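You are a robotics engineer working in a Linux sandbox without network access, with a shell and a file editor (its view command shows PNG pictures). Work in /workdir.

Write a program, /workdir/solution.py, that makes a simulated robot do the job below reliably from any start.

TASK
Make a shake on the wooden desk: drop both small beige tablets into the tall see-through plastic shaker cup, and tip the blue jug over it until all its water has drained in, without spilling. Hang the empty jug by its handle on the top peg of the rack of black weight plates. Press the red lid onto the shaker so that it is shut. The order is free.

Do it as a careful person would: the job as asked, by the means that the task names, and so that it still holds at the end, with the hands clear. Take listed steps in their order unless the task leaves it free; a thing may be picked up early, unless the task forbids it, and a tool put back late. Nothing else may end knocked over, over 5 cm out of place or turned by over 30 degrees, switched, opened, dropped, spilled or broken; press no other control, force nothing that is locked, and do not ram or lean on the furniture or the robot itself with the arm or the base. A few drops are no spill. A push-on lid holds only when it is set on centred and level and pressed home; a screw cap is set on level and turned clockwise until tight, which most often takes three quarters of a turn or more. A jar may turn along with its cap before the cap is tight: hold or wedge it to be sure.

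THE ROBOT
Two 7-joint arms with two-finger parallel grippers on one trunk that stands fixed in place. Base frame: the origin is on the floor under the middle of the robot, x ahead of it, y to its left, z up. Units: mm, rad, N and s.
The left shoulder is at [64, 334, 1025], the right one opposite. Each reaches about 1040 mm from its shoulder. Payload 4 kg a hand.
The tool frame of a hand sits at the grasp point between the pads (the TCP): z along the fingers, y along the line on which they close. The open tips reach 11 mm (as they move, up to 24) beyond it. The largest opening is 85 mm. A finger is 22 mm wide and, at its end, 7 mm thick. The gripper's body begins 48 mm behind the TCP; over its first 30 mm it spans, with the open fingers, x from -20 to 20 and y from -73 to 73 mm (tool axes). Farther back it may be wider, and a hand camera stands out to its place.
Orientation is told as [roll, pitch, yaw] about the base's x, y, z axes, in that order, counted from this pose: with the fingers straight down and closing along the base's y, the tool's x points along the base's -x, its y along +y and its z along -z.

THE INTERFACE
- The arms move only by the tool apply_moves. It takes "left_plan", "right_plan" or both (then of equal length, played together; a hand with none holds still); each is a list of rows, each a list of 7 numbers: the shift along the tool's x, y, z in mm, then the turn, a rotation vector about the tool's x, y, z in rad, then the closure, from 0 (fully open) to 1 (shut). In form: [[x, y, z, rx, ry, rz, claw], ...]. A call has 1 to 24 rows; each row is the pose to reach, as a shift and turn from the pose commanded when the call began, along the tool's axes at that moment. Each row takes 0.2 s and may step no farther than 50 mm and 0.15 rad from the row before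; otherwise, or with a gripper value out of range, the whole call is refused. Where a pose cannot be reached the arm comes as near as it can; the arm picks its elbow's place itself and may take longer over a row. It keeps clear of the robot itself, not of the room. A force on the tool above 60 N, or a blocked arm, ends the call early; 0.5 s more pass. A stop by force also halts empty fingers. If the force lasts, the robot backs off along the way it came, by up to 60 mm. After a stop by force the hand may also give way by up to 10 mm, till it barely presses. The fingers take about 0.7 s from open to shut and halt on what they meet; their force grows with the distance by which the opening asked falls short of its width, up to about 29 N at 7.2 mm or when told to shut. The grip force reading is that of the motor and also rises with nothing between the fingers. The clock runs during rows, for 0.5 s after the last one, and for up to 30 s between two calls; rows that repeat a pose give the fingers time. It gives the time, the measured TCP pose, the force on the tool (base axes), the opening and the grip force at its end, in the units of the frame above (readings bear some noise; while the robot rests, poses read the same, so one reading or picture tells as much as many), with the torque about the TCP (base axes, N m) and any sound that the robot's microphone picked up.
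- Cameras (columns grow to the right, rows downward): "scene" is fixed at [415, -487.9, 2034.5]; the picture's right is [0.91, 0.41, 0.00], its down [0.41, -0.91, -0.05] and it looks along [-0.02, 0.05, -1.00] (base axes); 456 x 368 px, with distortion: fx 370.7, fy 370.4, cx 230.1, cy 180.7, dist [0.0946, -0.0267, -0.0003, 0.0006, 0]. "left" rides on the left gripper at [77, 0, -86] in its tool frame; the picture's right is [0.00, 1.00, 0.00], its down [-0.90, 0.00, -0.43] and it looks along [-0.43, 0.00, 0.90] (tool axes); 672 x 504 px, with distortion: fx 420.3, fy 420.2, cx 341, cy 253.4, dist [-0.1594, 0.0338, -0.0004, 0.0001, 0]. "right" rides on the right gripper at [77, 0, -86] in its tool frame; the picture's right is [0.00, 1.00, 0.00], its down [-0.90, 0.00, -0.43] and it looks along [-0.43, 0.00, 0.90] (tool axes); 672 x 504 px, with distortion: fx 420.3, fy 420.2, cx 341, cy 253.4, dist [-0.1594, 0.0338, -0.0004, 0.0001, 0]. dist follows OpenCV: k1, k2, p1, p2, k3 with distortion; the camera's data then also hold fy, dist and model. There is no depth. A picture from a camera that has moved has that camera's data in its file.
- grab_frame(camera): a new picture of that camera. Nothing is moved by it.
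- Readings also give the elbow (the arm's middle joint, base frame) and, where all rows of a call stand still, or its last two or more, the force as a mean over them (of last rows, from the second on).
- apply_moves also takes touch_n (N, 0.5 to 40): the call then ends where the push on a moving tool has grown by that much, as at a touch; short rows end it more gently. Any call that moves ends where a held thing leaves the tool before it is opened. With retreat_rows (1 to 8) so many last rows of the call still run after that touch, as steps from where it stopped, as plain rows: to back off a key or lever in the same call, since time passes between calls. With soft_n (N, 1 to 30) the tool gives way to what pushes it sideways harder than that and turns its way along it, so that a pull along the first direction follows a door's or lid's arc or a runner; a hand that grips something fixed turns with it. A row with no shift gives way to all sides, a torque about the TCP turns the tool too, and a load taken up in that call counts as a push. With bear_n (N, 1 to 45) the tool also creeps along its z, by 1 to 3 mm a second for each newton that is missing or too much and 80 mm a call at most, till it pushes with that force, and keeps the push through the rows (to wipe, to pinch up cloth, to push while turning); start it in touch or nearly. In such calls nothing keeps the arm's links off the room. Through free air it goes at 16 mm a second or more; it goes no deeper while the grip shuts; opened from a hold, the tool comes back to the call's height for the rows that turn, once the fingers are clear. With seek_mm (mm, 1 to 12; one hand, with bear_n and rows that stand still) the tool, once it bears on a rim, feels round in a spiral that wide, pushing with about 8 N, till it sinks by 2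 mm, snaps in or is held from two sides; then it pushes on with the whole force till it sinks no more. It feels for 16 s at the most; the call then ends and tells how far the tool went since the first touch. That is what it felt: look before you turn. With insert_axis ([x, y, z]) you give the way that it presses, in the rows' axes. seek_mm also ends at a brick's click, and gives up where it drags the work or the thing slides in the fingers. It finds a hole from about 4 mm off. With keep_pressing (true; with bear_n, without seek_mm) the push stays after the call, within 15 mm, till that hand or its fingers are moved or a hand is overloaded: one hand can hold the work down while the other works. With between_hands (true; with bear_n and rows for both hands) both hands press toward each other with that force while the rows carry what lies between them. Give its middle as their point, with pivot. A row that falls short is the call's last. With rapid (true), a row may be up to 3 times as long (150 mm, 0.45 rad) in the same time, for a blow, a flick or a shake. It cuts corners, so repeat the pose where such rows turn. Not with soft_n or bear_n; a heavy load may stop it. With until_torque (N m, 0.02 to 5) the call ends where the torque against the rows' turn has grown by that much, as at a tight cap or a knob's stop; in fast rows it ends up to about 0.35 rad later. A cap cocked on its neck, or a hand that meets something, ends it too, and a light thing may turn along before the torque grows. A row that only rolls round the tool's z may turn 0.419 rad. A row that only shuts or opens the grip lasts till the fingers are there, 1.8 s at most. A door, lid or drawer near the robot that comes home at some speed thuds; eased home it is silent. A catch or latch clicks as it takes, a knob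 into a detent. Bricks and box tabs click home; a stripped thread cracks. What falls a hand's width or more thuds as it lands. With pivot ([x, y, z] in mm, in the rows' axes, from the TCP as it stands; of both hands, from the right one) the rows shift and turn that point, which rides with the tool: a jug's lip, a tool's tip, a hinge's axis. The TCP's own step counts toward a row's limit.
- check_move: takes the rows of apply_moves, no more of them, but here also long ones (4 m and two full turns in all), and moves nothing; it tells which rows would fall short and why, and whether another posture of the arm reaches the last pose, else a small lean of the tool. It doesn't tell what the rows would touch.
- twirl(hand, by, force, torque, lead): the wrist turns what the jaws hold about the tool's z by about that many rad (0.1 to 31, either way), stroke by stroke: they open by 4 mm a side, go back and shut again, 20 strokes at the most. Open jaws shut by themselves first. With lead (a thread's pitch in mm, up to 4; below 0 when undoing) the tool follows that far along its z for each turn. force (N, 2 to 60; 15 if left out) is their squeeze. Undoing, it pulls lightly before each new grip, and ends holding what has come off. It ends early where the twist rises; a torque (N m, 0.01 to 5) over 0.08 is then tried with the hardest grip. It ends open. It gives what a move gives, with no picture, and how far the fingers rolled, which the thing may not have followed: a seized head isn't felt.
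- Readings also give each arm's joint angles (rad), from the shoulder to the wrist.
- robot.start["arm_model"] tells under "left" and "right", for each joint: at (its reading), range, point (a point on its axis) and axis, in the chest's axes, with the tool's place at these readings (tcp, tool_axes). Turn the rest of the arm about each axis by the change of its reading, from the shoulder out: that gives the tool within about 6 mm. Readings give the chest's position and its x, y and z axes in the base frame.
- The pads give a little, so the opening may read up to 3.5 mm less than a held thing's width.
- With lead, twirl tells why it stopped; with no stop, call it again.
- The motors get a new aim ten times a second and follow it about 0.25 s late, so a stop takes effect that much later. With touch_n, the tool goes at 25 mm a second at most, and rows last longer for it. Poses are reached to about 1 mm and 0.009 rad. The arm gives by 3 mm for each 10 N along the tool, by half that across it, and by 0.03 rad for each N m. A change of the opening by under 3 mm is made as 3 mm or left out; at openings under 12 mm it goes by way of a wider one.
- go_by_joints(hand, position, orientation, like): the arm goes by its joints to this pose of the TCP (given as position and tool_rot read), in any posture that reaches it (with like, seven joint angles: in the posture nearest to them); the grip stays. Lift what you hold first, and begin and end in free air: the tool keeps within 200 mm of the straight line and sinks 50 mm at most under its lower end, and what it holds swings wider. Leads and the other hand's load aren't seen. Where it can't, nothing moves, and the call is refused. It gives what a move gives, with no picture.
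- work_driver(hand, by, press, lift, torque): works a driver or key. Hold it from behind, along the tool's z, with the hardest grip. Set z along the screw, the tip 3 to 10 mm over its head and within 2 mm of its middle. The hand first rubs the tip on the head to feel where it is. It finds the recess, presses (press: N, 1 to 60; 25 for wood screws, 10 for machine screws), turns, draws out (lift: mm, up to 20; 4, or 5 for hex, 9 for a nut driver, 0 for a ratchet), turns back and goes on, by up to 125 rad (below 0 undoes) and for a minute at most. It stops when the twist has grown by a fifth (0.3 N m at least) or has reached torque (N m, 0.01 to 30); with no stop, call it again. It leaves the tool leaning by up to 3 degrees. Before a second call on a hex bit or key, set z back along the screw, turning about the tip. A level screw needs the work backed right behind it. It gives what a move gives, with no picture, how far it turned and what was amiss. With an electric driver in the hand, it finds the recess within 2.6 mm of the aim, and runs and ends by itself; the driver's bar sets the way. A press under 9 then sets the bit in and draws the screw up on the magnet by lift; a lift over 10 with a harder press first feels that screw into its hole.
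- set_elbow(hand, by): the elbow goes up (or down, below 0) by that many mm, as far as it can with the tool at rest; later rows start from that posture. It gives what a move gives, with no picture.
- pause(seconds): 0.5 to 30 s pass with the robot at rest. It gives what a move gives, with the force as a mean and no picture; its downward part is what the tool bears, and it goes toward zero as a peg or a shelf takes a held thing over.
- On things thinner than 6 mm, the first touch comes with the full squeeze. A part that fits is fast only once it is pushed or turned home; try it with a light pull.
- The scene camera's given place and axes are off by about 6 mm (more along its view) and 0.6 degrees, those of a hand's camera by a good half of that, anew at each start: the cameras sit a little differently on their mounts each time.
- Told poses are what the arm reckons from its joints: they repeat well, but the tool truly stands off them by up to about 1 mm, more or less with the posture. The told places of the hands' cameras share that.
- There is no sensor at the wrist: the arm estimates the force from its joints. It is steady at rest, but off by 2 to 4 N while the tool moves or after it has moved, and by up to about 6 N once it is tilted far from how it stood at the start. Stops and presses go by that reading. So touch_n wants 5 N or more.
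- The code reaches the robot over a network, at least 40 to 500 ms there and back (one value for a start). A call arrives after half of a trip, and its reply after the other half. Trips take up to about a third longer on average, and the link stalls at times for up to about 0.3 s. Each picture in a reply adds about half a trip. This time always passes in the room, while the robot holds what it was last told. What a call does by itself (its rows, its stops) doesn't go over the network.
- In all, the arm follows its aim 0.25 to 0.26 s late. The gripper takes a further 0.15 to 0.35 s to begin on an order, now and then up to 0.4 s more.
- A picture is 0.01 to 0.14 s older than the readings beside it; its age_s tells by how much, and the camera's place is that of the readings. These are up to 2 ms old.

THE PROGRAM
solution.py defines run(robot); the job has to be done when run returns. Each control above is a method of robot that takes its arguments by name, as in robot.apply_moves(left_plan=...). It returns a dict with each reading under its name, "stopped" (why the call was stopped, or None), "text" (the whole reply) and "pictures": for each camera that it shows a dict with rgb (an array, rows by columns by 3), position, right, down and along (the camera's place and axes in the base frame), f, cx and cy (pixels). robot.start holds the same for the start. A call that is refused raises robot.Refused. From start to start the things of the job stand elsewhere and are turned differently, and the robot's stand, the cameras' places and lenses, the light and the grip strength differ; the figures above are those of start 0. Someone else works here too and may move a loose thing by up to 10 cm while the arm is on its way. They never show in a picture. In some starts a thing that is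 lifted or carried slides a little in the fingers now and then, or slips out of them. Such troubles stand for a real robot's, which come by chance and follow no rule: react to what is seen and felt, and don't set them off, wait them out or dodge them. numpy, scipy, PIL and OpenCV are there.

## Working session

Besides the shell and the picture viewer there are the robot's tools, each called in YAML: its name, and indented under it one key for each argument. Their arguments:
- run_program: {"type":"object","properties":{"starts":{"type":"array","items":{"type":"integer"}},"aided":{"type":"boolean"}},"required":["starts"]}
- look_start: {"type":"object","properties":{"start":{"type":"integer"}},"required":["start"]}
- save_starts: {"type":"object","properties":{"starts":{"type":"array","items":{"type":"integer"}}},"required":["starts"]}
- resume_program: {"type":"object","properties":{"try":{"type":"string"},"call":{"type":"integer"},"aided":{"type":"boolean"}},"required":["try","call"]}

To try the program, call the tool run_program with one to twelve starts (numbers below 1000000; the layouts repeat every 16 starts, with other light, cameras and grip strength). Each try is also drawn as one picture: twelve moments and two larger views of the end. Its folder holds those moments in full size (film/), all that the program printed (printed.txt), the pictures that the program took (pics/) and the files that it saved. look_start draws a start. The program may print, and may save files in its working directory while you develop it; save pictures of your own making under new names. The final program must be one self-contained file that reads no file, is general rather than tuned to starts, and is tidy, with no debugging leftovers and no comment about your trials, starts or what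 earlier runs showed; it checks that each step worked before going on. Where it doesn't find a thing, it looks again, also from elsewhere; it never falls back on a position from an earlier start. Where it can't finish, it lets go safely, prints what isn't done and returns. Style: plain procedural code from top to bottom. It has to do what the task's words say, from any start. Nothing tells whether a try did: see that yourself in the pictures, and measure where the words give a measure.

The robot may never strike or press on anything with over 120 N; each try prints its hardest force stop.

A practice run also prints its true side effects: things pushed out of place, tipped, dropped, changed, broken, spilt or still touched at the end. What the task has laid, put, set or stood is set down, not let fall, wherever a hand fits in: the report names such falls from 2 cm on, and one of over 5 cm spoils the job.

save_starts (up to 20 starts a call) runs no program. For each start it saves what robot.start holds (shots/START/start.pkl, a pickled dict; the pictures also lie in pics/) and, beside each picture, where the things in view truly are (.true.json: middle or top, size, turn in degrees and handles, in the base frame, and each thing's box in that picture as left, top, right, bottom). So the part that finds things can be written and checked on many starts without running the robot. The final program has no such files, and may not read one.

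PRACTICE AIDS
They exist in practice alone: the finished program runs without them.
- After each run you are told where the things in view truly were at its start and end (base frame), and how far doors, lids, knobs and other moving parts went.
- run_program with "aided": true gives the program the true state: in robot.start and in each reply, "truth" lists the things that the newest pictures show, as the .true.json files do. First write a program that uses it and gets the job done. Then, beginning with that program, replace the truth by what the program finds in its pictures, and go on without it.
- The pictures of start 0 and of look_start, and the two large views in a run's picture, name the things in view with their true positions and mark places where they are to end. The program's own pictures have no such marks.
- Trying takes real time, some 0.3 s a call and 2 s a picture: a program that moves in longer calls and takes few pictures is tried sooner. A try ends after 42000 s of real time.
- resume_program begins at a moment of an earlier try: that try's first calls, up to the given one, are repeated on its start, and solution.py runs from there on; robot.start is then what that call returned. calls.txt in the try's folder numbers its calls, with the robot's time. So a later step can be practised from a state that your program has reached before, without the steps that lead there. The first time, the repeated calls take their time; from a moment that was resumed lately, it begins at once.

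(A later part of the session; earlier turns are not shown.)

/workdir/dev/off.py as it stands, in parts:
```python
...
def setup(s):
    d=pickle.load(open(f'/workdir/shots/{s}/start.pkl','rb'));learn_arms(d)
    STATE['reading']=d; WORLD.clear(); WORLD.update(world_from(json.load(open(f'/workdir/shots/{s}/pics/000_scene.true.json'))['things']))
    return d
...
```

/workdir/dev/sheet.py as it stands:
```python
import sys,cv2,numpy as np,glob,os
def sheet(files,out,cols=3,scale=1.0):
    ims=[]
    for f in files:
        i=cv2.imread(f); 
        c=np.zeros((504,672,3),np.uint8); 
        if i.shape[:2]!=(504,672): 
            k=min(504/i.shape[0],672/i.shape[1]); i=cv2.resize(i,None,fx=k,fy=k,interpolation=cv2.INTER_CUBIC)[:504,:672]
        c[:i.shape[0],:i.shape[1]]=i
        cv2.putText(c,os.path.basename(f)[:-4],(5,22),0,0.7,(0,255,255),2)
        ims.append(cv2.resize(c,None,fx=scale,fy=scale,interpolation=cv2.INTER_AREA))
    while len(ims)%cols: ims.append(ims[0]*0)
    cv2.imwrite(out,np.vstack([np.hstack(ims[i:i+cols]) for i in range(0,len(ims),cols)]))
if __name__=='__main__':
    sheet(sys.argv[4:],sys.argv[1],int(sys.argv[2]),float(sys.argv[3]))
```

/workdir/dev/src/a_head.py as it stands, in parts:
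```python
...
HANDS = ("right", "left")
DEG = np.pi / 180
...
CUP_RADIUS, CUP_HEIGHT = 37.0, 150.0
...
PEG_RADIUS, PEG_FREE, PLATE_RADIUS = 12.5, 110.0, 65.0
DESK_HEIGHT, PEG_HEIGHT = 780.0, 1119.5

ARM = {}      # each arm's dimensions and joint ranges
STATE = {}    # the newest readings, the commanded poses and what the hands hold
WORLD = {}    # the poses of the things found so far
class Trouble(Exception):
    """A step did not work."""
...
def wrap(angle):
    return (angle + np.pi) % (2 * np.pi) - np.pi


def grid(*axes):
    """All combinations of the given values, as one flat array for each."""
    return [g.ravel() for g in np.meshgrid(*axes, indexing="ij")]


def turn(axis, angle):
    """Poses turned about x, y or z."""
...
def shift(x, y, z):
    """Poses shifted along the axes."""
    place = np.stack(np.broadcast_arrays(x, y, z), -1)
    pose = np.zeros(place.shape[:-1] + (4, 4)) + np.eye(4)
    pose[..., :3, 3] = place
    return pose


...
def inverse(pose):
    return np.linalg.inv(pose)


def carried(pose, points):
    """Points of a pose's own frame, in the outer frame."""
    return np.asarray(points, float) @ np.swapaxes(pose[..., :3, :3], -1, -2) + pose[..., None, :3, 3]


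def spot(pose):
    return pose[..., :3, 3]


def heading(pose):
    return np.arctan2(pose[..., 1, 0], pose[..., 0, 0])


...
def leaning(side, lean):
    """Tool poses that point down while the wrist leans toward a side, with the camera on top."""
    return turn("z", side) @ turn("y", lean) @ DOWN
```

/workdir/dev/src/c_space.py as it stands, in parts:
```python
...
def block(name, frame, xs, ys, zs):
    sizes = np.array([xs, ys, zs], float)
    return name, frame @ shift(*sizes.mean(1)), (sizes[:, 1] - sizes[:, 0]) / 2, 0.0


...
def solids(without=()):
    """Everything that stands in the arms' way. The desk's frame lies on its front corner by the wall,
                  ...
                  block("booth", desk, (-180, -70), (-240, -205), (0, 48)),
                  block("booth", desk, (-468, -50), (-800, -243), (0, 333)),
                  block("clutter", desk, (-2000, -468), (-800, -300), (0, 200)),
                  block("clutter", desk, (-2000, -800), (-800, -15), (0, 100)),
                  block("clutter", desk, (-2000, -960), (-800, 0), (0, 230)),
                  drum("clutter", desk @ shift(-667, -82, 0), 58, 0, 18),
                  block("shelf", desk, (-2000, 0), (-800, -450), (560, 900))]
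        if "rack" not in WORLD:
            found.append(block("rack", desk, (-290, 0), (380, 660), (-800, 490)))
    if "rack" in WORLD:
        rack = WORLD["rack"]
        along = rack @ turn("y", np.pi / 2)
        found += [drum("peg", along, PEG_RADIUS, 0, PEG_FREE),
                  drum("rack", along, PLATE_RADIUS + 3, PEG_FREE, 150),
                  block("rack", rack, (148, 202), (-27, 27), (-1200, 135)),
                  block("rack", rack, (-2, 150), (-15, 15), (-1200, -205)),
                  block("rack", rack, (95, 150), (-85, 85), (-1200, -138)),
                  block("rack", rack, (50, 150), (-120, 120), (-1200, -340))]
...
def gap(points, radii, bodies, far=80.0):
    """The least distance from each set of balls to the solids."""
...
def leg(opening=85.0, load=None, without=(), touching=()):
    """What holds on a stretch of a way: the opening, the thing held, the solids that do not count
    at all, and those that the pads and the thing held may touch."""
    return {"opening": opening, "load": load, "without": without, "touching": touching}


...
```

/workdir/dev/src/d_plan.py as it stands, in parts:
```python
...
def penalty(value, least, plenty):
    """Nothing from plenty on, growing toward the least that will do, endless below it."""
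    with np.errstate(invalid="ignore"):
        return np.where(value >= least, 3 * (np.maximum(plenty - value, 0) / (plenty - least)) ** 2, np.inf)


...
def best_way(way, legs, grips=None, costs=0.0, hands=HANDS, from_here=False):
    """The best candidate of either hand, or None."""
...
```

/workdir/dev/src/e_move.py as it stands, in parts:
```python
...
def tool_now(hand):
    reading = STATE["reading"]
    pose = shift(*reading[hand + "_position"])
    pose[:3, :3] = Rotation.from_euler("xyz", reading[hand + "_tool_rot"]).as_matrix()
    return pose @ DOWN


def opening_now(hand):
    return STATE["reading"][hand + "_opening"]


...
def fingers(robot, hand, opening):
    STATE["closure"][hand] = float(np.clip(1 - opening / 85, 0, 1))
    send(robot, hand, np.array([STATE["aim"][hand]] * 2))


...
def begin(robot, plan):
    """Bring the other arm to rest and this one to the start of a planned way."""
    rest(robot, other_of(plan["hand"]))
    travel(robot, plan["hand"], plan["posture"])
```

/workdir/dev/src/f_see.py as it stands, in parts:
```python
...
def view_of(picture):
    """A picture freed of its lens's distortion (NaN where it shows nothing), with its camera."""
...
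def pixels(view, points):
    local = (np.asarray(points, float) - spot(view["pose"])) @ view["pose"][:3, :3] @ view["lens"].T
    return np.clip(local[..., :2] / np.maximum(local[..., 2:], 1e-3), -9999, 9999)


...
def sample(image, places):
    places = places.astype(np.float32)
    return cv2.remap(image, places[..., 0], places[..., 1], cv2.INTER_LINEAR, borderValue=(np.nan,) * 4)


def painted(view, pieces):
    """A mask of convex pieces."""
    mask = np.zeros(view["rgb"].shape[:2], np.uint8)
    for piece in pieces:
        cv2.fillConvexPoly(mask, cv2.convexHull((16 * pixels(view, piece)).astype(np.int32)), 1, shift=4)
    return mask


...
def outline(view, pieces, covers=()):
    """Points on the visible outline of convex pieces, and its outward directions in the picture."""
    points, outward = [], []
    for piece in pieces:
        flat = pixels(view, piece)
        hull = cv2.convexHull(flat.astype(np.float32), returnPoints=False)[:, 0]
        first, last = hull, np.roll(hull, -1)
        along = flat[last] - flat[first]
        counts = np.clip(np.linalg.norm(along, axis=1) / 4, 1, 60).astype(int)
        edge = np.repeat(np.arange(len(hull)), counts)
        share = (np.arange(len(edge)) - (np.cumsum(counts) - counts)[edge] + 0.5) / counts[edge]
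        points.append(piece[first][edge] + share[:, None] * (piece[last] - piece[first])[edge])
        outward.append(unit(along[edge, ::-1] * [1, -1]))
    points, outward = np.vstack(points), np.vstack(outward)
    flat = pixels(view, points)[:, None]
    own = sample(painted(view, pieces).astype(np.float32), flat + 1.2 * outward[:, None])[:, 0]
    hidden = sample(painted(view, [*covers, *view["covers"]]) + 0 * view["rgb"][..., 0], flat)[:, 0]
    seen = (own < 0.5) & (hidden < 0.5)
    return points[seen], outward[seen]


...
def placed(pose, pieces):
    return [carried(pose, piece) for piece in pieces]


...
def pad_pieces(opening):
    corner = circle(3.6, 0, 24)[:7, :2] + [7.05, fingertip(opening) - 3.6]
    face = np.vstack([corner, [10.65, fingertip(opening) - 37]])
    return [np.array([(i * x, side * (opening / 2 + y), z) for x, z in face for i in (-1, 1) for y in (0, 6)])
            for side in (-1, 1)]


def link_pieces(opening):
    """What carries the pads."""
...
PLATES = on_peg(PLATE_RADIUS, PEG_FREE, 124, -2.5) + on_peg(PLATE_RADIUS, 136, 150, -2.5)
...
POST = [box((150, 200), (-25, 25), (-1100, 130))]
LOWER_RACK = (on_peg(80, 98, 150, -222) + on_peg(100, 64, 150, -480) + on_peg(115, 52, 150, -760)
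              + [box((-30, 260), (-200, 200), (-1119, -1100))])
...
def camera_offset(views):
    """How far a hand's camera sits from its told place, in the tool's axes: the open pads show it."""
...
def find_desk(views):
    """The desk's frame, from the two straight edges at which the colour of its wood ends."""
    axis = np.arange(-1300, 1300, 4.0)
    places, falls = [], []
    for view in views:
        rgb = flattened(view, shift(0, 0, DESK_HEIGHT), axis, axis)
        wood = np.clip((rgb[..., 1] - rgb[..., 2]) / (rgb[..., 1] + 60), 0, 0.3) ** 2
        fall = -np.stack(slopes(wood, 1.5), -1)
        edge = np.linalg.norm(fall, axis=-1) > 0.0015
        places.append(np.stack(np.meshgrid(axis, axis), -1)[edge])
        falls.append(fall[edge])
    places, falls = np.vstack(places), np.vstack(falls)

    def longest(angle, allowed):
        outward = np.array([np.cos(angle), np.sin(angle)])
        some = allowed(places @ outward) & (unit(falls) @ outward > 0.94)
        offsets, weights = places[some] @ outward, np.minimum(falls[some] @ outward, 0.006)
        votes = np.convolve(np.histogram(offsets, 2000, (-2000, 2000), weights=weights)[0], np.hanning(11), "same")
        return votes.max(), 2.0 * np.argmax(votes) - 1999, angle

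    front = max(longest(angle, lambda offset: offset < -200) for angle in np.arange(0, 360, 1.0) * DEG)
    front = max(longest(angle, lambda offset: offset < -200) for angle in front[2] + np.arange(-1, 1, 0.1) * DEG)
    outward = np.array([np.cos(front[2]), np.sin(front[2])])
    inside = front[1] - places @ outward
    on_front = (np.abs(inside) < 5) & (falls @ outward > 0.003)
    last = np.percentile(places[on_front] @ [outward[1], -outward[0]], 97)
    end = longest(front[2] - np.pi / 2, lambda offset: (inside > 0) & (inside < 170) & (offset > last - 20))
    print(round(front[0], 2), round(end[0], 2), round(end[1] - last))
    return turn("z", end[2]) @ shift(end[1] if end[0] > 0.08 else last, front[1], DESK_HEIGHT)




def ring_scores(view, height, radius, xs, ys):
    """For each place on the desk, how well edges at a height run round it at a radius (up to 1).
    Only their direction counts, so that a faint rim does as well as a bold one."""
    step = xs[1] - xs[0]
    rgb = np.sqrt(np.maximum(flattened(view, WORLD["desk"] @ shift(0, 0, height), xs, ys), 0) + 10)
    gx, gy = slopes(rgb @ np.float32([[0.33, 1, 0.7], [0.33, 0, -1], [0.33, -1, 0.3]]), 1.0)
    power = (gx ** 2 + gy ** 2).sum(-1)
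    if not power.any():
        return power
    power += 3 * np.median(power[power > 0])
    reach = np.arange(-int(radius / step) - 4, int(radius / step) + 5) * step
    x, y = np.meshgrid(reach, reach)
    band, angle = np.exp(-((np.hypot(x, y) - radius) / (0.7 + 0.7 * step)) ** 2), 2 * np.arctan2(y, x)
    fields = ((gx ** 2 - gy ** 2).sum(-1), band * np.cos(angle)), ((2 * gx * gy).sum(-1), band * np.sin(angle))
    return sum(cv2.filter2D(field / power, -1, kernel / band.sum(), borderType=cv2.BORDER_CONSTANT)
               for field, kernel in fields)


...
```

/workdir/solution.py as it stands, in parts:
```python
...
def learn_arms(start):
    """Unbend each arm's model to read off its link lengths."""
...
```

```bash
cd /workdir; cat > dev/src/f_look.py <<'EOF'
# ---------------------------------------------------------------- looking

def taken(hand, picture):
    """A hand camera's view. Each one with open fingers helps to tell where that camera really sits."""
    view, tool = view_of(picture), tool_now(hand)
    view.update(told=view["pose"], tool=tool, covers=placed(tool, pad_pieces(opening_now(hand)) + link_pieces(opening_now(hand))))
    if opening_now(hand) > 84:
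        STATE["open views"][hand] = STATE["open views"][hand][-3:] + [view]
        offset, share = camera_offset(STATE["open views"][hand])
        if share > 0.4:
            STATE["offset"][hand] = offset
    view["pose"] = shift(*(tool[:3, :3] @ STATE["offset"][hand])) @ view["told"]
    return view


def look(robot, camera):
    picture = robot.grab_frame(camera=camera)["pictures"][camera]
    return taken(camera, picture) if camera in HANDS else view_of(picture)


def look_at(robot, target, distance, steep=25, hands=HANDS, unlike=(), toward=None):
    """Take an empty hand's camera to where it has a free view of a point, and return that view."""
    side, zenith, roll, far = grid(np.arange(0, 360, 20) * DEG, np.arange(5, 90, 15) * DEG, np.arange(4) * np.pi / 2,
                                   distance * np.array([1, 1.2]))
    cameras = shift(*target) @ leaning(side, zenith) @ shift(0, 0, -far) @ turn("z", roll) @ turn("y", 18 * DEG)
    tools = cameras @ shift(*-CAMERA_PLACE)
    sight = spot(cameras)[:, None] + np.linspace(0, 0.7, 8)[:, None] * (target - spot(cameras))[:, None]
    costs = ((zenith / DEG - steep) / 20) ** 2 + 3 * (far / distance - 1) + 0.5 * np.abs(np.sin(roll))
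    costs += penalty(gap(sight, np.zeros(8), solids(["peg"])), 5, 30)
    for view in unlike:
        costs += penalty(np.linalg.norm(spot(cameras) - spot(view["pose"]), axis=-1), 0, 0.5 * distance)
    if toward is not None:
        costs += (wrap(side - toward) / (40 * DEG)) ** 2
    plan = best_way([tools], [leg()], costs=costs, hands=hands)
    if not plan:
        raise Trouble("there is no place to look from")
    if opening_now(plan["hand"]) < 84:
        fingers(robot, plan["hand"], 85)
    begin(robot, plan)
    return look(robot, plan["hand"])
EOF
python3 - <<'EOF'
p='/workdir/dev/src/a_head.py'
s=open(p).read()
s=s.replace('DESK_HEIGHT, PEG_HEIGHT = 780.0, 1119.5','DESK_HEIGHT, PEG_HEIGHT = 780.0, 1119.5\nCAMERA_PLACE = np.array([77.0, 0.0, -86.0])')
open(p,'w').write(s)
p='/workdir/dev/src/c_space.py'
s=open(p).read()
s=s.replace('''            found.append(block("rack", desk, (-290, 0), (380, 660), (-800, 490)))
''','''            found.append(block("rack", desk, (-270, 0), (150, 1000), (-800, 490)))
        if not all(name in WORLD for name in ("cup", "jug")):
            found.append(block("unknown", desk, (-1000, 0), (-300, 10), (0, CUP_HEIGHT)))
''')
open(p,'w').write(s)
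p='/workdir/dev/src/f_see.py'
s=open(p).read()
s=s.replace('''def ring_scores''','''def find_rack(views):
    """Where along the wall the black rack stands out most from what is round it."""
    poses = WORLD["desk"] @ shift(*grid(np.arange(-305, -220, 20), np.arange(150, 1000, 12), [PEG_HEIGHT - DESK_HEIGHT]))
    scores = np.zeros(len(poses))
    for view in views:
        dark = np.clip(1.4 - view["rgb"].mean(-1) / 60, 0, 1)
        dark[painted(view, view["covers"]) > 0] = np.nan
        for i, pose in enumerate(poses):
            points, outward = outline(view, placed(pose, PLATES + POST + LOWER_RACK))
            if len(points):
                across = pixels(view, points)[:, None] + np.array([-6, -3, 3, 6])[:, None] * outward[:, None]
                scores[i] += np.nansum(sample(dark, across) @ [1, 1, -1, -1]) / (len(points) + 100)
    return poses[np.argmax(scores)]


def ring_scores''')
s=s.replace('''    print(round(front[0], 2), round(end[0], 2), round(end[1] - last))\n''','')
s=s.replace('''    points, outward = np.vstack(points), np.vstack(outward)
''','''    points, outward = np.vstack(points), np.vstack(outward)
''')
open(p,'w').write(s)
EOF
mv dev/src/f_look.py dev/src/g_look.py; mv dev/src/g_ways.py dev/src/h_ways.py
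cat > /tmp/y.py <<'EOF'
exec(open('/workdir/dev/off.py').read())
for s in range(16):
    d=setup(s); t=time.time(); STATE.update({'open views':{h:[] for h in HANDS},'offset':{h:np.zeros(3) for h in HANDS}})
    vs=[view_of(d['pictures']['scene'])]+[taken(h,d['pictures'][h]) for h in HANDS]
    D=find_desk(vs)
    E=inverse(WORLD['desk'])@D; WORLD['desk']=D
    R=inverse(WORLD['rack'])@find_rack(vs);R2=inverse(WORLD['rack'])@find_rack(vs[:1])
    print(s,spot(E).round(),round(heading(E)/DEG,1),spot(R).round(),spot(R2).round(),round(time.time()-t,1))
EOF
python3 /tmp/y.py
```

```text
0 [7. 2. 0.] 0.1 [-14.  -6.   0.] [ 6. -6.  0.] 2.2
1 [9. 4. 0.] -0.5 [-7. -2.  0.] [ 13. -14.   0.] 2.1
2 [14.  8.  0.] -0.2 [-4.  1.  0.] [16.  1.  0.] 1.9
3 [9. 8. 0.] 0.1 [ 8. -0.  0.] [ 8. 12.  0.] 1.9
4 [10. 11.  0.] -0.0 [-10.  -9.   0.] [ 30. -21.   0.] 2.1
5 [-2. 11.  0.] -0.0 [-2.  3.  0.] [ -2. -21.   0.] 2.0
6 [ 1. 25.  0.] 0.4 [-2.  3.  0.] [-2.  3.  0.] 2.1
7 [-1. 22.  0.] 0.5 [-6. -0.  0.] [ -6. -24.   0.] 2.2
8 [ -0. -12.   0.] -0.2 [ 2. -7.  0.] [  2. -19.   0.] 2.0
9 [10. 13.  0.] 0.0 [-10.  -7.   0.] [10.  5.  0.] 2.0
10 [ 4. 13.  0.] 0.0 [4. 5. 0.] [4. 5. 0.] 2.1
11 [-2. 14.  0.] -0.0 [-22.  -6.   0.] [-2. 18.  0.] 2.1
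12 [ 2. 19.  0.] 0.8 [-5. -5.  0.] [-5. -5.  0.] 2.0
13 [ 7. 17.  0.] -0.3 [-10.  -2.   0.] [-10. -14.   0.] 1.7
14 [-7. 27.  0.] 0.7 [-13.   3.   0.] [7. 4. 0.] 1.7
15 [-3. 10.  0.] 0.5 [-8. -1.  0.] [-8. -1.  0.] 1.7
```

```bash
cd /workdir; python3 - <<'EOF'
p='/workdir/dev/src/f_see.py'
s=open(p).read()
s=s.replace('''        places.append(np.stack(np.meshgrid(axis, axis), -1)[edge])
        falls.append(fall[edge])
''','''        place, camera = np.stack(np.meshgrid(axis, axis), -1)[edge], spot(view["pose"])
        lower_edge = ((camera[:2] - place) * fall[edge]).sum(1, keepdims=True) > 0
        places.append(place + lower_edge * (place - camera[:2]) * DESK_THICKNESS / (camera[2] - DESK_HEIGHT))
        falls.append(fall[edge])
''')
open(p,'w').write(s)
p='/workdir/dev/src/a_head.py'
s=open(p).read()
s=s.replace('DESK_HEIGHT, PEG_HEIGHT = 780.0, 1119.5','DESK_HEIGHT, DESK_THICKNESS, PEG_HEIGHT = 780.0, 30.0, 1119.5')
open(p,'w').write(s)
EOF
python3 /tmp/y.py | cut -c1-40 | paste - - - -
cat > dev/t2.py <<'EOF'
import json
def run(robot):
    np.set_printoptions(precision=2,suppress=True,linewidth=200)
    STATE.update(reading=robot.start,held={},routes=0);learn_arms(robot.start)
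    STATE.update(aim={h:tool_now(h) for h in HANDS},closure={h:0.0 for h in HANDS})
    STATE.update({'open views':{h:[] for h in HANDS},'offset':{h:np.zeros(3) for h in HANDS}})
    json.dump(robot.start['truth'],open('truth.json','w'))
    vs=[view_of(robot.start['pictures']['scene'])]+[taken(h,robot.start['pictures'][h]) for h in HANDS]
    WORLD['desk']=find_desk(vs); WORLD['rack']=find_rack(vs)
    seen=[]
    for x in (-200,-480,-480):
        v=look_at(robot,carried(WORLD['desk'],[(x,-100,40)])[0],380,unlike=seen); seen.append(v)
        print(x,STATE['reading']['time_s'],spot(inverse(v['tool'])@v['told']),STATE['offset'])
    v=look_at(robot,carried(WORLD['rack'],[(70,0,0)])[0],300,steep=50,toward=heading(WORLD['rack'])+np.pi)
    print('rack',STATE['reading']['time_s'],spot(inverse(v['tool'])@v['told']),STATE['offset'])
EOF
cat dev/src/*.py dev/t2.py > solution.py
```

```text
0 [ 8. -5.  0.] 0.0 [-12.  -1.   0.] [ 8	1 [10. -7.  0.] -0.8 [-3.  1.  0.] [ 17.	2 [14.  1.  0.] 0.0 [-6. -7.  0.] [14.  	3 [ 9. -0.  0.] -0.1 [-10.  -8.   0.] [1
4 [10. -6.  0.] -0.4 [ -7. -12.   0.] [ 	5 [-3. -4.  0.] -0.5 [2. 3. 0.] [ 2. -9.	6 [-1.  3.  0.] -0.0 [-1.  7.  0.] [-1. 	7 [-1.  2.  0.] 0.9 [ -9. -11.   0.] [ -
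8 [-2. -2.  0.] 0.4 [-6.  1.  0.] [ -5. 	9 [9. 2. 0.] -0.6 [-5. -3.  0.] [15.  9.	10 [3. 2. 0.] -0.1 [4. 6. 0.] [4. 6. 0.]	11 [-1.  0.  0.] -0.1 [-20.  -7.   0.] [
12 [-0. -1.  0.] -0.0 [-20.  -9.   0.] [	13 [ 7. -7.  0.] -0.7 [-7.  1.  0.] [ -7	14 [-4.  3.  0.] -0.0 [-4. -5.  0.] [-4.	15 [-2.  1.  0.] 0.0 [-22.  -7.   0.] [-
```

run_program:
  starts: [16,18,20,21,22,25,27,28]
  aided: true

```text
start 16: the program ran to its end; ended at 27 s after 11 calls; force stops 0; side effects: none; picture: runs/007_start16/film.png
truly, at the start (base frame, mm): whey tablet middle [417.0, -690.0, 788.0], turned 100.0 degrees; shaker top [317.0, -692.0, 788.0], turned 148.0 degrees; whey tablet middle [685.0, -702.0, 788.0], turned 35.0 degrees; milk jug middle [516.0, -723.0, 830.0], turned 141.0 degrees; shaker cup middle [317.0, -692.0, 855.0], turned 148.0 degrees; plate tree top peg top [635.0, -120.0, 1132.0], turned -90.0 degrees; weight plate middle [677.0, -120.0, 1117.0], turned -90.0 degrees; weight plate middle [703.0, -120.0, 1117.0], turned -90.0 degrees; weight plate middle [668.0, -120.0, 897.0], turned -90.0 degrees
truly, at the end (base frame, mm): whey tablet middle [417.0, -690.0, 788.0], turned 100.0 degrees; shaker top [317.0, -692.0, 788.0], turned 148.0 degrees; whey tablet middle [685.0, -702.0, 788.0], turned 35.0 degrees; milk jug middle [516.0, -723.0, 830.0], turned 141.0 degrees; shaker cup middle [317.0, -692.0, 855.0], turned 148.0 degrees; plate tree top peg top [635.0, -120.0, 1132.0], turned -90.0 degrees; weight plate middle [677.0, -120.0, 1117.0], turned -90.0 degrees; weight plate middle [703.0, -120.0, 1117.0], turned -90.0 degrees; weight plate middle [668.0, -120.0, 897.0], turned -90.0 degrees; weight plate middle [700.0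, -120.0, 897.0], turned -90.0 degrees
truly, parts that move: spray booth lamp switch slides from 0 (shut) to 16 (open) mm: 0 at the start, 0 to 0 on the way, 0 at the end; spray booth fan switch slides from 0 (shut) to 16 (open) mm: 0 at the start, 0 to 0 on the way, 0 at the end
-200 14.8 [ 75.77   0.31 -86.35] {'right': array([ 2.78,  0.9 , -7.06]), 'left': array([-2.95, -1.46,  3.47])}
-480 17.3 [ 75.63   0.09 -86.73] {'right': array([ 2.77,  0.9 , -7.07]), 'left': array([-2.95, -1.46,  3.47])}
-480 20.9 [ 75.54   0.29 -87.04] {'right': array([ 2.76,  0.88, -6.11]), 'left': array([-2.95, -1.46,  3.47])}
rack 26.6 [ 75.58   0.56 -86.82] {'right': array([ 2.71,  0.81, -6.13]), 'left': array([-2.95, -1.46,  3.47])}

start 18: the program ran to its end; ended at 30 s after 11 calls; force stops 0; side effects: none; picture: runs/007_start18/film.png
truly, at the start (base frame, mm): whey tablet middle [351.0, -668.0, 788.0], turned 46.0 degrees; shaker top [241.0, -709.0, 788.0], turned 167.0 degrees; whey tablet middle [625.0, -737.0, 788.0], turned -77.0 degrees; milk jug middle [427.0, -682.0, 830.0], turned -95.0 degrees; shaker cup middle [241.0, -709.0, 855.0], turned 167.0 degrees; plate tree top peg top [585.0, -120.0, 1132.0], turned -90.0 degrees; weight plate middle [627.0, -120.0, 1117.0], turned -90.0 degrees; weight plate middle [653.0, -120.0, 1117.0], turned -90.0 degrees; weight plate middle [618.0, -120.0, 897.0], turned -90.0 degrees; weight plate middle [650.0, -120.0, 897.0], turned -90.0 degrees
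truly, at the end (base frame, mm): whey tablet middle [351.0, -668.0, 788.0], turned 46.0 degrees; shaker top [241.0, -709.0, 788.0], turned 167.0 degrees; whey tablet middle [625.0, -737.0, 788.0], turned -77.0 degrees; milk jug middle [427.0, -682.0, 830.0], turned -95.0 degrees; shaker cup middle [241.0, -709.0, 855.0], turned 167.0 degrees; plate tree top peg top [585.0, -120.0, 1132.0], turned -90.0 degrees; weight plate middle [627.0, -120.0, 1117.0], turned -90.0 degrees; weight plate middle [653.0, -120.0, 1117.0], turned -90.0 degrees; weight plate middle [618.0, -120.0, 897.0], turned -90.0 degrees; weight plate middle [650.0, -120.0, 897.0], turned -90.0 degrees
truly, parts that move: spray booth lamp switch slides from 0 (shut) to 16 (open) mm: 0 at the start, 0 to 0 on the way, 0 at the end; coin counter zero button slides from 0 (shut) to 2 (open) mm: -0 at the start, -0 to -0 on the way, -0 at the end
-200 15.7 [ 75.68   0.56 -86.69] {'right': array([ 1.12, -3.33, -2.08]), 'left': array([ 1.82,  2.48, -9.9 ])}
-480 18.7 [ 75.28  -0.09 -86.91] {'right': array([ 1.17, -3.17, -2.03]), 'left': array([ 1.82,  2.48, -9.9 ])}
-480 22.8 [ 75.4    0.43 -86.73] {'right': array([ 1.18, -3.25, -2.2 ]), 'left': array([ 1.82,  2.48, -9.9 ])}
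rack 28.9 [ 75.75   0.46 -86.87] {'right': array([ 1.07, -3.09, -1.99]), 'left': array([ 1.82,  2.48, -9.9 ])}

start 20: the program ran to its end; ended at 36 s after 13 calls; force stops 0; side effects: none; picture: runs/007_start20/film.png
truly, at the start (base frame, mm): whey tablet middle [710.0, -284.0, 788.0], turned 179.0 degrees; shaker top [600.0, -314.0, 788.0], turned 30.0 degrees; whey tablet middle [975.0, 21.0, 788.0], turned 166.0 degrees; milk jug middle [782.0, -189.0, 830.0], turned -112.0 degrees; shaker cup middle [600.0, -314.0, 855.0], turned 30.0 degrees; plate tree top peg top [428.0, 329.0, 1132.0], turned -45.0 degrees; weight plate middle [457.0, 359.0, 1117.0], turned -45.0 degrees; weight plate middle [476.0, 377.0, 1117.0], turned -45.0 degrees; weight plate middle [451.0, 352.0, 897.0], turned -45.0 degrees; weight plate middle [474.0, 375.0, 897.0], turned -45.0 degrees
truly, at the end (base frame, mm): whey tablet middle [710.0, -284.0, 788.0], turned 179.0 degrees; shaker top [600.0, -314.0, 788.0], turned 30.0 degrees; whey tablet middle [975.0, 21.0, 788.0], turned 166.0 degrees; milk jug middle [782.0, -189.0, 830.0], turned -112.0 degrees; shaker cup middle [600.0, -314.0, 855.0], turned 30.0 degrees; plate tree top peg top [428.0, 329.0, 1132.0], turned -45.0 degrees; weight plate middle [457.0, 359.0, 1117.0], turned -45.0 degrees; weight plate middle [476.0, 377.0, 1117.0], turned -45.0 degrees; weight plate middle [451.0, 352.0, 897.0], turned -45.0 degrees; weight plate middle [474.0, 375.0, 897.0], turned -45.0 degrees
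truly, parts that move: primer can button slides from 0 (shut) to 4 (open) mm: -0 at the start, -0 to -0 on the way, -0 at the end; spray booth lamp switch slides from 0 (shut) to 16 (open) mm: 0 at the start, 0 to 0 on the way, 0 at the end; spray booth fan switch slides from 0 (shut) to 16 (open) mm: 0 at the start, 0 to 0 on the way, 0 at the end
-200 19.2 [ 76.59   0.86 -85.61] {'right': array([5.  , 2.13, 1.32]), 'left': array([-0.92, -0.13,  0.83])}
-480 21.5 [ 76.27   0.89 -85.44] {'right': array([5.  , 2.13, 1.32]), 'left': array([-0.33,  0.06,  0.18])}
-480 31.1 [ 75.51   0.63 -86.71] {'right': array([4.99, 2.13, 1.31]), 'left': array([-0.33,  0.06,  0.18])}
rack 35.3 [ 75.84   0.61 -86.74] {'right': array([4.36, 1.63, 0.95]), 'left': array([-0.33,  0.06,  0.18])}

start 21: the program ran to its end; ended at 41 s after 15 calls; force stops 0; side effects: none; picture: runs/007_start21/film.png
truly, at the start (base frame, mm): whey tablet middle [846.0, -142.0, 788.0], turned 21.0 degrees; shaker top [754.0, -236.0, 788.0], turned -154.0 degrees; whey tablet middle [918.0, -98.0, 788.0], turned 126.0 degrees; milk jug middle [788.0, -97.0, 830.0], turned -138.0 degrees; shaker cup middle [754.0, -236.0, 855.0], turned -154.0 degrees; plate tree top peg top [463.0, 364.0, 1132.0], turned -45.0 degrees; weight plate middle [493.0, 394.0, 1117.0], turned -45.0 degrees; weight plate middle [511.0, 412.0, 1117.0], turned -45.0 degrees; weight plate middle [487.0, 387.0, 897.0], turned -45.0 degrees
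truly, at the end (base frame, mm): whey tablet middle [846.0, -142.0, 788.0], turned 21.0 degrees; shaker top [754.0, -236.0, 788.0], turned -154.0 degrees; whey tablet middle [918.0, -98.0, 788.0], turned 126.0 degrees; milk jug middle [788.0, -97.0, 830.0], turned -138.0 degrees; shaker cup middle [754.0, -236.0, 855.0], turned -154.0 degrees; plate tree top peg top [463.0, 364.0, 1132.0], turned -45.0 degrees; weight plate middle [493.0, 394.0, 1117.0], turned -45.0 degrees; weight plate middle [511.0, 412.0, 1117.0], turned -45.0 degrees; weight plate middle [487.0, 387.0, 897.0], turned -45.0 degrees; weight plate middle [509.0, 410.0, 897.0], turned -45.0 degrees
truly, parts that move: spray booth lamp switch slides from 0 (shut) to 16 (open) mm: 0 at the start, 0 to 0 on the way, 0 at the end; spray booth fan switch slides from 0 (shut) to 16 (open) mm: 0 at the start, 0 to 0 on the way, 0 at the end
-200 16.7 [ 75.35   0.1  -86.44] {'right': array([ 1.1 , -0.73, -3.82]), 'left': array([ 3.37, -2.67, -1.3 ])}
-480 19.4 [ 75.72   0.75 -86.54] {'right': array([ 0.71, -0.93, -3.63]), 'left': array([ 3.37, -2.67, -1.3 ])}
-480 29.3 [ 76.43   1.33 -85.46] {'right': array([ 0.71, -0.93, -3.63]), 'left': array([ 3.35, -2.7 , -1.2 ])}
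rack 40.5 [ 75.69  -0.38 -86.59] {'right': array([ 0.71, -0.93, -3.63]), 'left': array([ 3.35, -2.7 , -1.2 ])}

start 22: the program ran to its end; ended at 44 s after 15 calls; force stops 0; side effects: none; picture: runs/007_start22/film.png
truly, at the start (base frame, mm): whey tablet middle [733.0, -296.0, 788.0], turned 81.0 degrees; shaker top [677.0, -233.0, 788.0], turned -61.0 degrees; whey tablet middle [984.0, -67.0, 788.0], turned -167.0 degrees; milk jug middle [836.0, -143.0, 830.0], turned 47.0 degrees; shaker cup middle [677.0, -233.0, 855.0], turned -61.0 degrees; plate tree top peg top [499.0, 399.0, 1132.0], turned -45.0 degrees; weight plate middle [528.0, 429.0, 1117.0], turned -45.0 degrees; weight plate middle [547.0, 447.0, 1117.0], turned -45.0 degrees
truly, at the end (base frame, mm): whey tablet middle [733.0, -296.0, 788.0], turned 81.0 degrees; shaker top [677.0, -233.0, 788.0], turned -61.0 degrees; whey tablet middle [984.0, -67.0, 788.0], turned -167.0 degrees; milk jug middle [836.0, -143.0, 830.0], turned 47.0 degrees; shaker cup middle [677.0, -233.0, 855.0], turned -61.0 degrees; plate tree top peg top [499.0, 399.0, 1132.0], turned -45.0 degrees; weight plate middle [528.0, 429.0, 1117.0], turned -45.0 degrees; weight plate middle [547.0, 447.0, 1117.0], turned -45.0 degrees; primer can button middle [325.0, -608.0, 933.0], slid to -0.0 (shut 0.0, open 4.0); primer can middle [325.0, -608.0, 851.0], turned 45.0 degrees; weight plate middle [522.0, 423.0, 897.0], turned -45.0 degrees; brush glass middle [438.0, -481.0, 822.0], turned 45.0 degrees; weight plate middle [545.0, 445.0, 897.0], turned -45.0 degrees; sanding block middle [226.0, -693.0, 795.0], turned 45.0 degrees; paint pot lid middle [445.0, -615.0, 819.0], turned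 -135.0 degrees; paint pot lid middle [410.0, -651.0, 819.0], turned -135.0 degrees
truly, parts that move: primer can button slides from 0 (shut) to 4 (open) mm: -0 at the start, -0 to -0 on the way, -0 at the end; spray booth lamp switch slides from 0 (shut) to 16 (open) mm: 0 at the start, 0 to 0 on the way, 0 at the end; spray booth fan switch slides from 0 (shut) to 16 (open) mm: 0 at the start, 0 to 0 on the way, 0 at the end
-200 18.6 [ 76.47   1.4  -85.82] {'right': array([ 2.23, -4.24, -3.42]), 'left': array([-0.05, -3.95, -0.57])}
-480 21.5 [ 75.87   0.72 -85.12] {'right': array([ 2.23, -4.24, -3.42]), 'left': array([ 0.01, -3.98, -0.2 ])}
-480 31.4 [ 75.37   0.62 -87.43] {'right': array([ 2.22, -4.25, -3.27]), 'left': array([ 0.01, -3.98, -0.2 ])}
rack 43.8 [ 76.49   1.36 -85.39] {'right': array([ 2.22, -4.25, -3.27]), 'left': array([-0.02, -3.99, -0.53])}

start 25: the program ran to its end; ended at 28 s after 11 calls; force stops 0; side effects: none; picture: runs/007_start25/film.png
truly, at the start (base frame, mm): whey tablet middle [393.0, -661.0, 788.0], turned 68.0 degrees; shaker top [377.0, -745.0, 788.0], turned 157.0 degrees; whey tablet middle [687.0, -755.0, 788.0], turned -146.0 degrees; milk jug middle [498.0, -751.0, 830.0], turned 110.0 degrees; shaker cup middle [377.0, -745.0, 855.0], turned 157.0 degrees; plate tree top peg top [635.0, -120.0, 1132.0], turned -90.0 degrees; weight plate middle [677.0, -120.0, 1117.0], turned -90.0 degrees; weight plate middle [703.0, -120.0, 1117.0], turned -90.0 degrees; weight plate middle [668.0, -120.0, 897.0], turned -90.0 degrees
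truly, at the end (base frame, mm): whey tablet middle [393.0, -661.0, 788.0], turned 68.0 degrees; shaker top [377.0, -745.0, 788.0], turned 157.0 degrees; whey tablet middle [687.0, -755.0, 788.0], turned -146.0 degrees; milk jug middle [498.0, -751.0, 830.0], turned 110.0 degrees; shaker cup middle [377.0, -745.0, 855.0], turned 157.0 degrees; plate tree top peg top [635.0, -120.0, 1132.0], turned -90.0 degrees; weight plate middle [677.0, -120.0, 1117.0], turned -90.0 degrees; weight plate middle [703.0, -120.0, 1117.0], turned -90.0 degrees; weight plate middle [668.0, -120.0, 897.0], turned -90.0 degrees; weight plate middle [700.0, -120.0, 897.0], turned -90.0 degrees
truly, parts that move: spray booth lamp switch slides from 0 (shut) to 16 (open) mm: 0 at the start, 0 to 0 on the way, 0 at the end; spray booth fan switch slides from 0 (shut) to 16 (open) mm: 0 at the start, 0 to 0 on the way, 0 at the end
-200 14.6 [ 75.03   0.35 -86.05] {'right': array([ 2.68, -1.22, -1.79]), 'left': array([-1.44, -4.2 , -3.98])}
-480 17.6 [ 75.28  -0.37 -86.74] {'right': array([ 2.67, -1.18, -1.82]), 'left': array([-1.44, -4.2 , -3.98])}
-480 21.5 [ 75.67   0.1  -86.99] {'right': array([ 2.66, -1.21, -1.92]), 'left': array([-1.44, -4.2 , -3.98])}
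rack 27.8 [ 75.89   0.35 -86.85] {'right': array([ 2.2 , -1.44, -1.33]), 'left': array([-1.44, -4.2 , -3.98])}

start 27: the program ran to its end; ended at 42 s after 13 calls; force stops 0; side effects: none; picture: runs/007_start27/film.png
truly, at the start (base frame, mm): whey tablet middle [683.0, -192.0, 788.0], turned -137.0 degrees; shaker top [650.0, -289.0, 788.0], turned -46.0 degrees; whey tablet middle [962.0, 38.0, 788.0], turned -110.0 degrees; milk jug middle [823.0, -133.0, 830.0], turned -15.0 degrees; shaker cup middle [650.0, -289.0, 855.0], turned -46.0 degrees; plate tree top peg top [499.0, 399.0, 1132.0], turned -45.0 degrees; weight plate middle [528.0, 429.0, 1117.0], turned -45.0 degrees; weight plate middle [547.0, 447.0, 1117.0], turned -45.0 degrees
truly, at the end (base frame, mm): whey tablet middle [683.0, -192.0, 788.0], turned -137.0 degrees; shaker top [650.0, -289.0, 788.0], turned -46.0 degrees; whey tablet middle [962.0, 38.0, 788.0], turned -110.0 degrees; milk jug middle [823.0, -133.0, 830.0], turned -15.0 degrees; shaker cup middle [650.0, -289.0, 855.0], turned -46.0 degrees; plate tree top peg top [499.0, 399.0, 1132.0], turned -45.0 degrees; weight plate middle [528.0, 429.0, 1117.0], turned -45.0 degrees; weight plate middle [547.0, 447.0, 1117.0], turned -45.0 degrees; primer can middle [325.0, -608.0, 851.0], turned 45.0 degrees; brush glass middle [438.0, -481.0, 822.0], turned 45.0 degrees; weight plate middle [522.0, 423.0, 897.0], turned -45.0 degrees; weight plate middle [545.0, 445.0, 897.0], turned -45.0 degrees; sanding block middle [226.0, -693.0, 795.0], turned 45.0 degrees
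truly, parts that move: spray booth lamp switch slides from 0 (shut) to 16 (open) mm: 0 at the start, 0 to 0 on the way, 0 at the end; spray booth fan switch slides from 0 (shut) to 16 (open) mm: 0 at the start, 0 to 0 on the way, 0 at the end
-200 18.0 [ 76.87   1.37 -86.24] {'right': array([ 2.18, -2.26, -5.84]), 'left': array([-5.95, -3.2 ,  3.43])}
-480 20.8 [ 76.32   0.71 -85.38] {'right': array([ 2.18, -2.26, -5.84]), 'left': array([-6.07, -3.12,  3.54])}
-480 30.0 [ 75.47   0.58 -87.23] {'right': array([ 2.11, -2.3 , -5.75]), 'left': array([-6.07, -3.12,  3.54])}
rack 41.3 [ 76.63   1.45 -85.21] {'right': array([ 2.11, -2.3 , -5.75]), 'left': array([-6.35, -3.24,  3.35])}

start 28: the program ran to its end; ended at 41 s after 12 calls; force stops 0; side effects: none; picture: runs/007_start28/film.png
truly, at the start (base frame, mm): whey tablet middle [736.0, -137.0, 788.0], turned 120.0 degrees; shaker top [693.0, -212.0, 788.0], turned 141.0 degrees; whey tablet middle [1005.0, 150.0, 788.0], turned 129.0 degrees; milk jug middle [860.0, -44.0, 830.0], turned 129.0 degrees; shaker cup middle [693.0, -212.0, 855.0], turned 141.0 degrees; plate tree top peg top [534.0, 435.0, 1132.0], turned -45.0 degrees; weight plate middle [564.0, 464.0, 1117.0], turned -45.0 degrees; weight plate middle [582.0, 483.0, 1117.0], turned -45.0 degrees
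truly, at the end (base frame, mm): whey tablet middle [736.0, -137.0, 788.0], turned 120.0 degrees; shaker top [693.0, -212.0, 788.0], turned 141.0 degrees; whey tablet middle [1005.0, 150.0, 788.0], turned 129.0 degrees; milk jug middle [860.0, -44.0, 830.0], turned 129.0 degrees; shaker cup middle [693.0, -212.0, 855.0], turned 141.0 degrees; plate tree top peg top [534.0, 435.0, 1132.0], turned -45.0 degrees; weight plate middle [564.0, 464.0, 1117.0], turned -45.0 degrees; weight plate middle [582.0, 483.0, 1117.0], turned -45.0 degrees; primer can button middle [361.0, -573.0, 933.0], slid to -0.0 (shut 0.0, open 4.0); primer can middle [361.0, -573.0, 851.0], turned 45.0 degrees; weight plate middle [557.0, 458.0, 897.0], turned -45.0 degrees; brush glass middle [474.0, -446.0, 822.0], turned 45.0 degrees; sanding block middle [261.0, -658.0, 795.0], turned 45.0 degrees; weight plate middle [580.0, 481.0, 897.0], turned -45.0 degrees; paint pot lid middle [445.0, -615.0, 819.0], turned -135.0 degrees; paint pot lid middle [410.0, -651.0, 819.0], turned -135.0 degrees
truly, parts that move: spray booth lamp switch slides from 0 (shut) to 16 (open) mm: 0 at the start, 0 to 0 on the way, 0 at the end; spray booth fan switch slides from 0 (shut) to 16 (open) mm: 0 at the start, 0 to 0 on the way, 0 at the end; primer can button slides from 0 (shut) to 4 (open) mm: -0 at the start, -0 to -0 on the way, -0 at the end
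-200 18.1 [ 75.68   0.11 -86.68] {'right': array([ 4.49, -2.17, -3.05]), 'left': array([-1.27, -5.82, -3.83])}
-480 23.0 [ 74.64   0.35 -86.5 ] {'right': array([ 4.51, -2.15, -2.88]), 'left': array([-1.27, -5.82, -3.83])}
-480 32.3 [ 76.55   1.69 -85.63] {'right': array([ 4.51, -2.15, -2.88]), 'left': array([-1.33, -5.85, -3.51])}
rack 41.0 [ 76.63   1.23 -85.57] {'right': array([ 4.51, -2.15, -2.88]), 'left': array([-1.2 , -5.79, -3.48])}
```

```bash
cd /workdir; ls runs/007_start16 runs/007_start16/pics; python3 dev/sheet.py /tmp/a.png 4 0.74 $(for s in 16 20 21 28; do ls runs/007_start$s/pics/*.png | grep -v 000_; done)
```

```text
runs/007_start16:
calls.txt
film
film.png
pics
printed.txt
solution.py
truth.json

runs/007_start16/pics:
000_left.json
000_left.png
000_right.json
000_right.png
000_scene.json
000_scene.png
006_right.json
006_right.png
008_right.json
008_right.png
011_right.json
011_right.png
015_right.json
015_right.png
```

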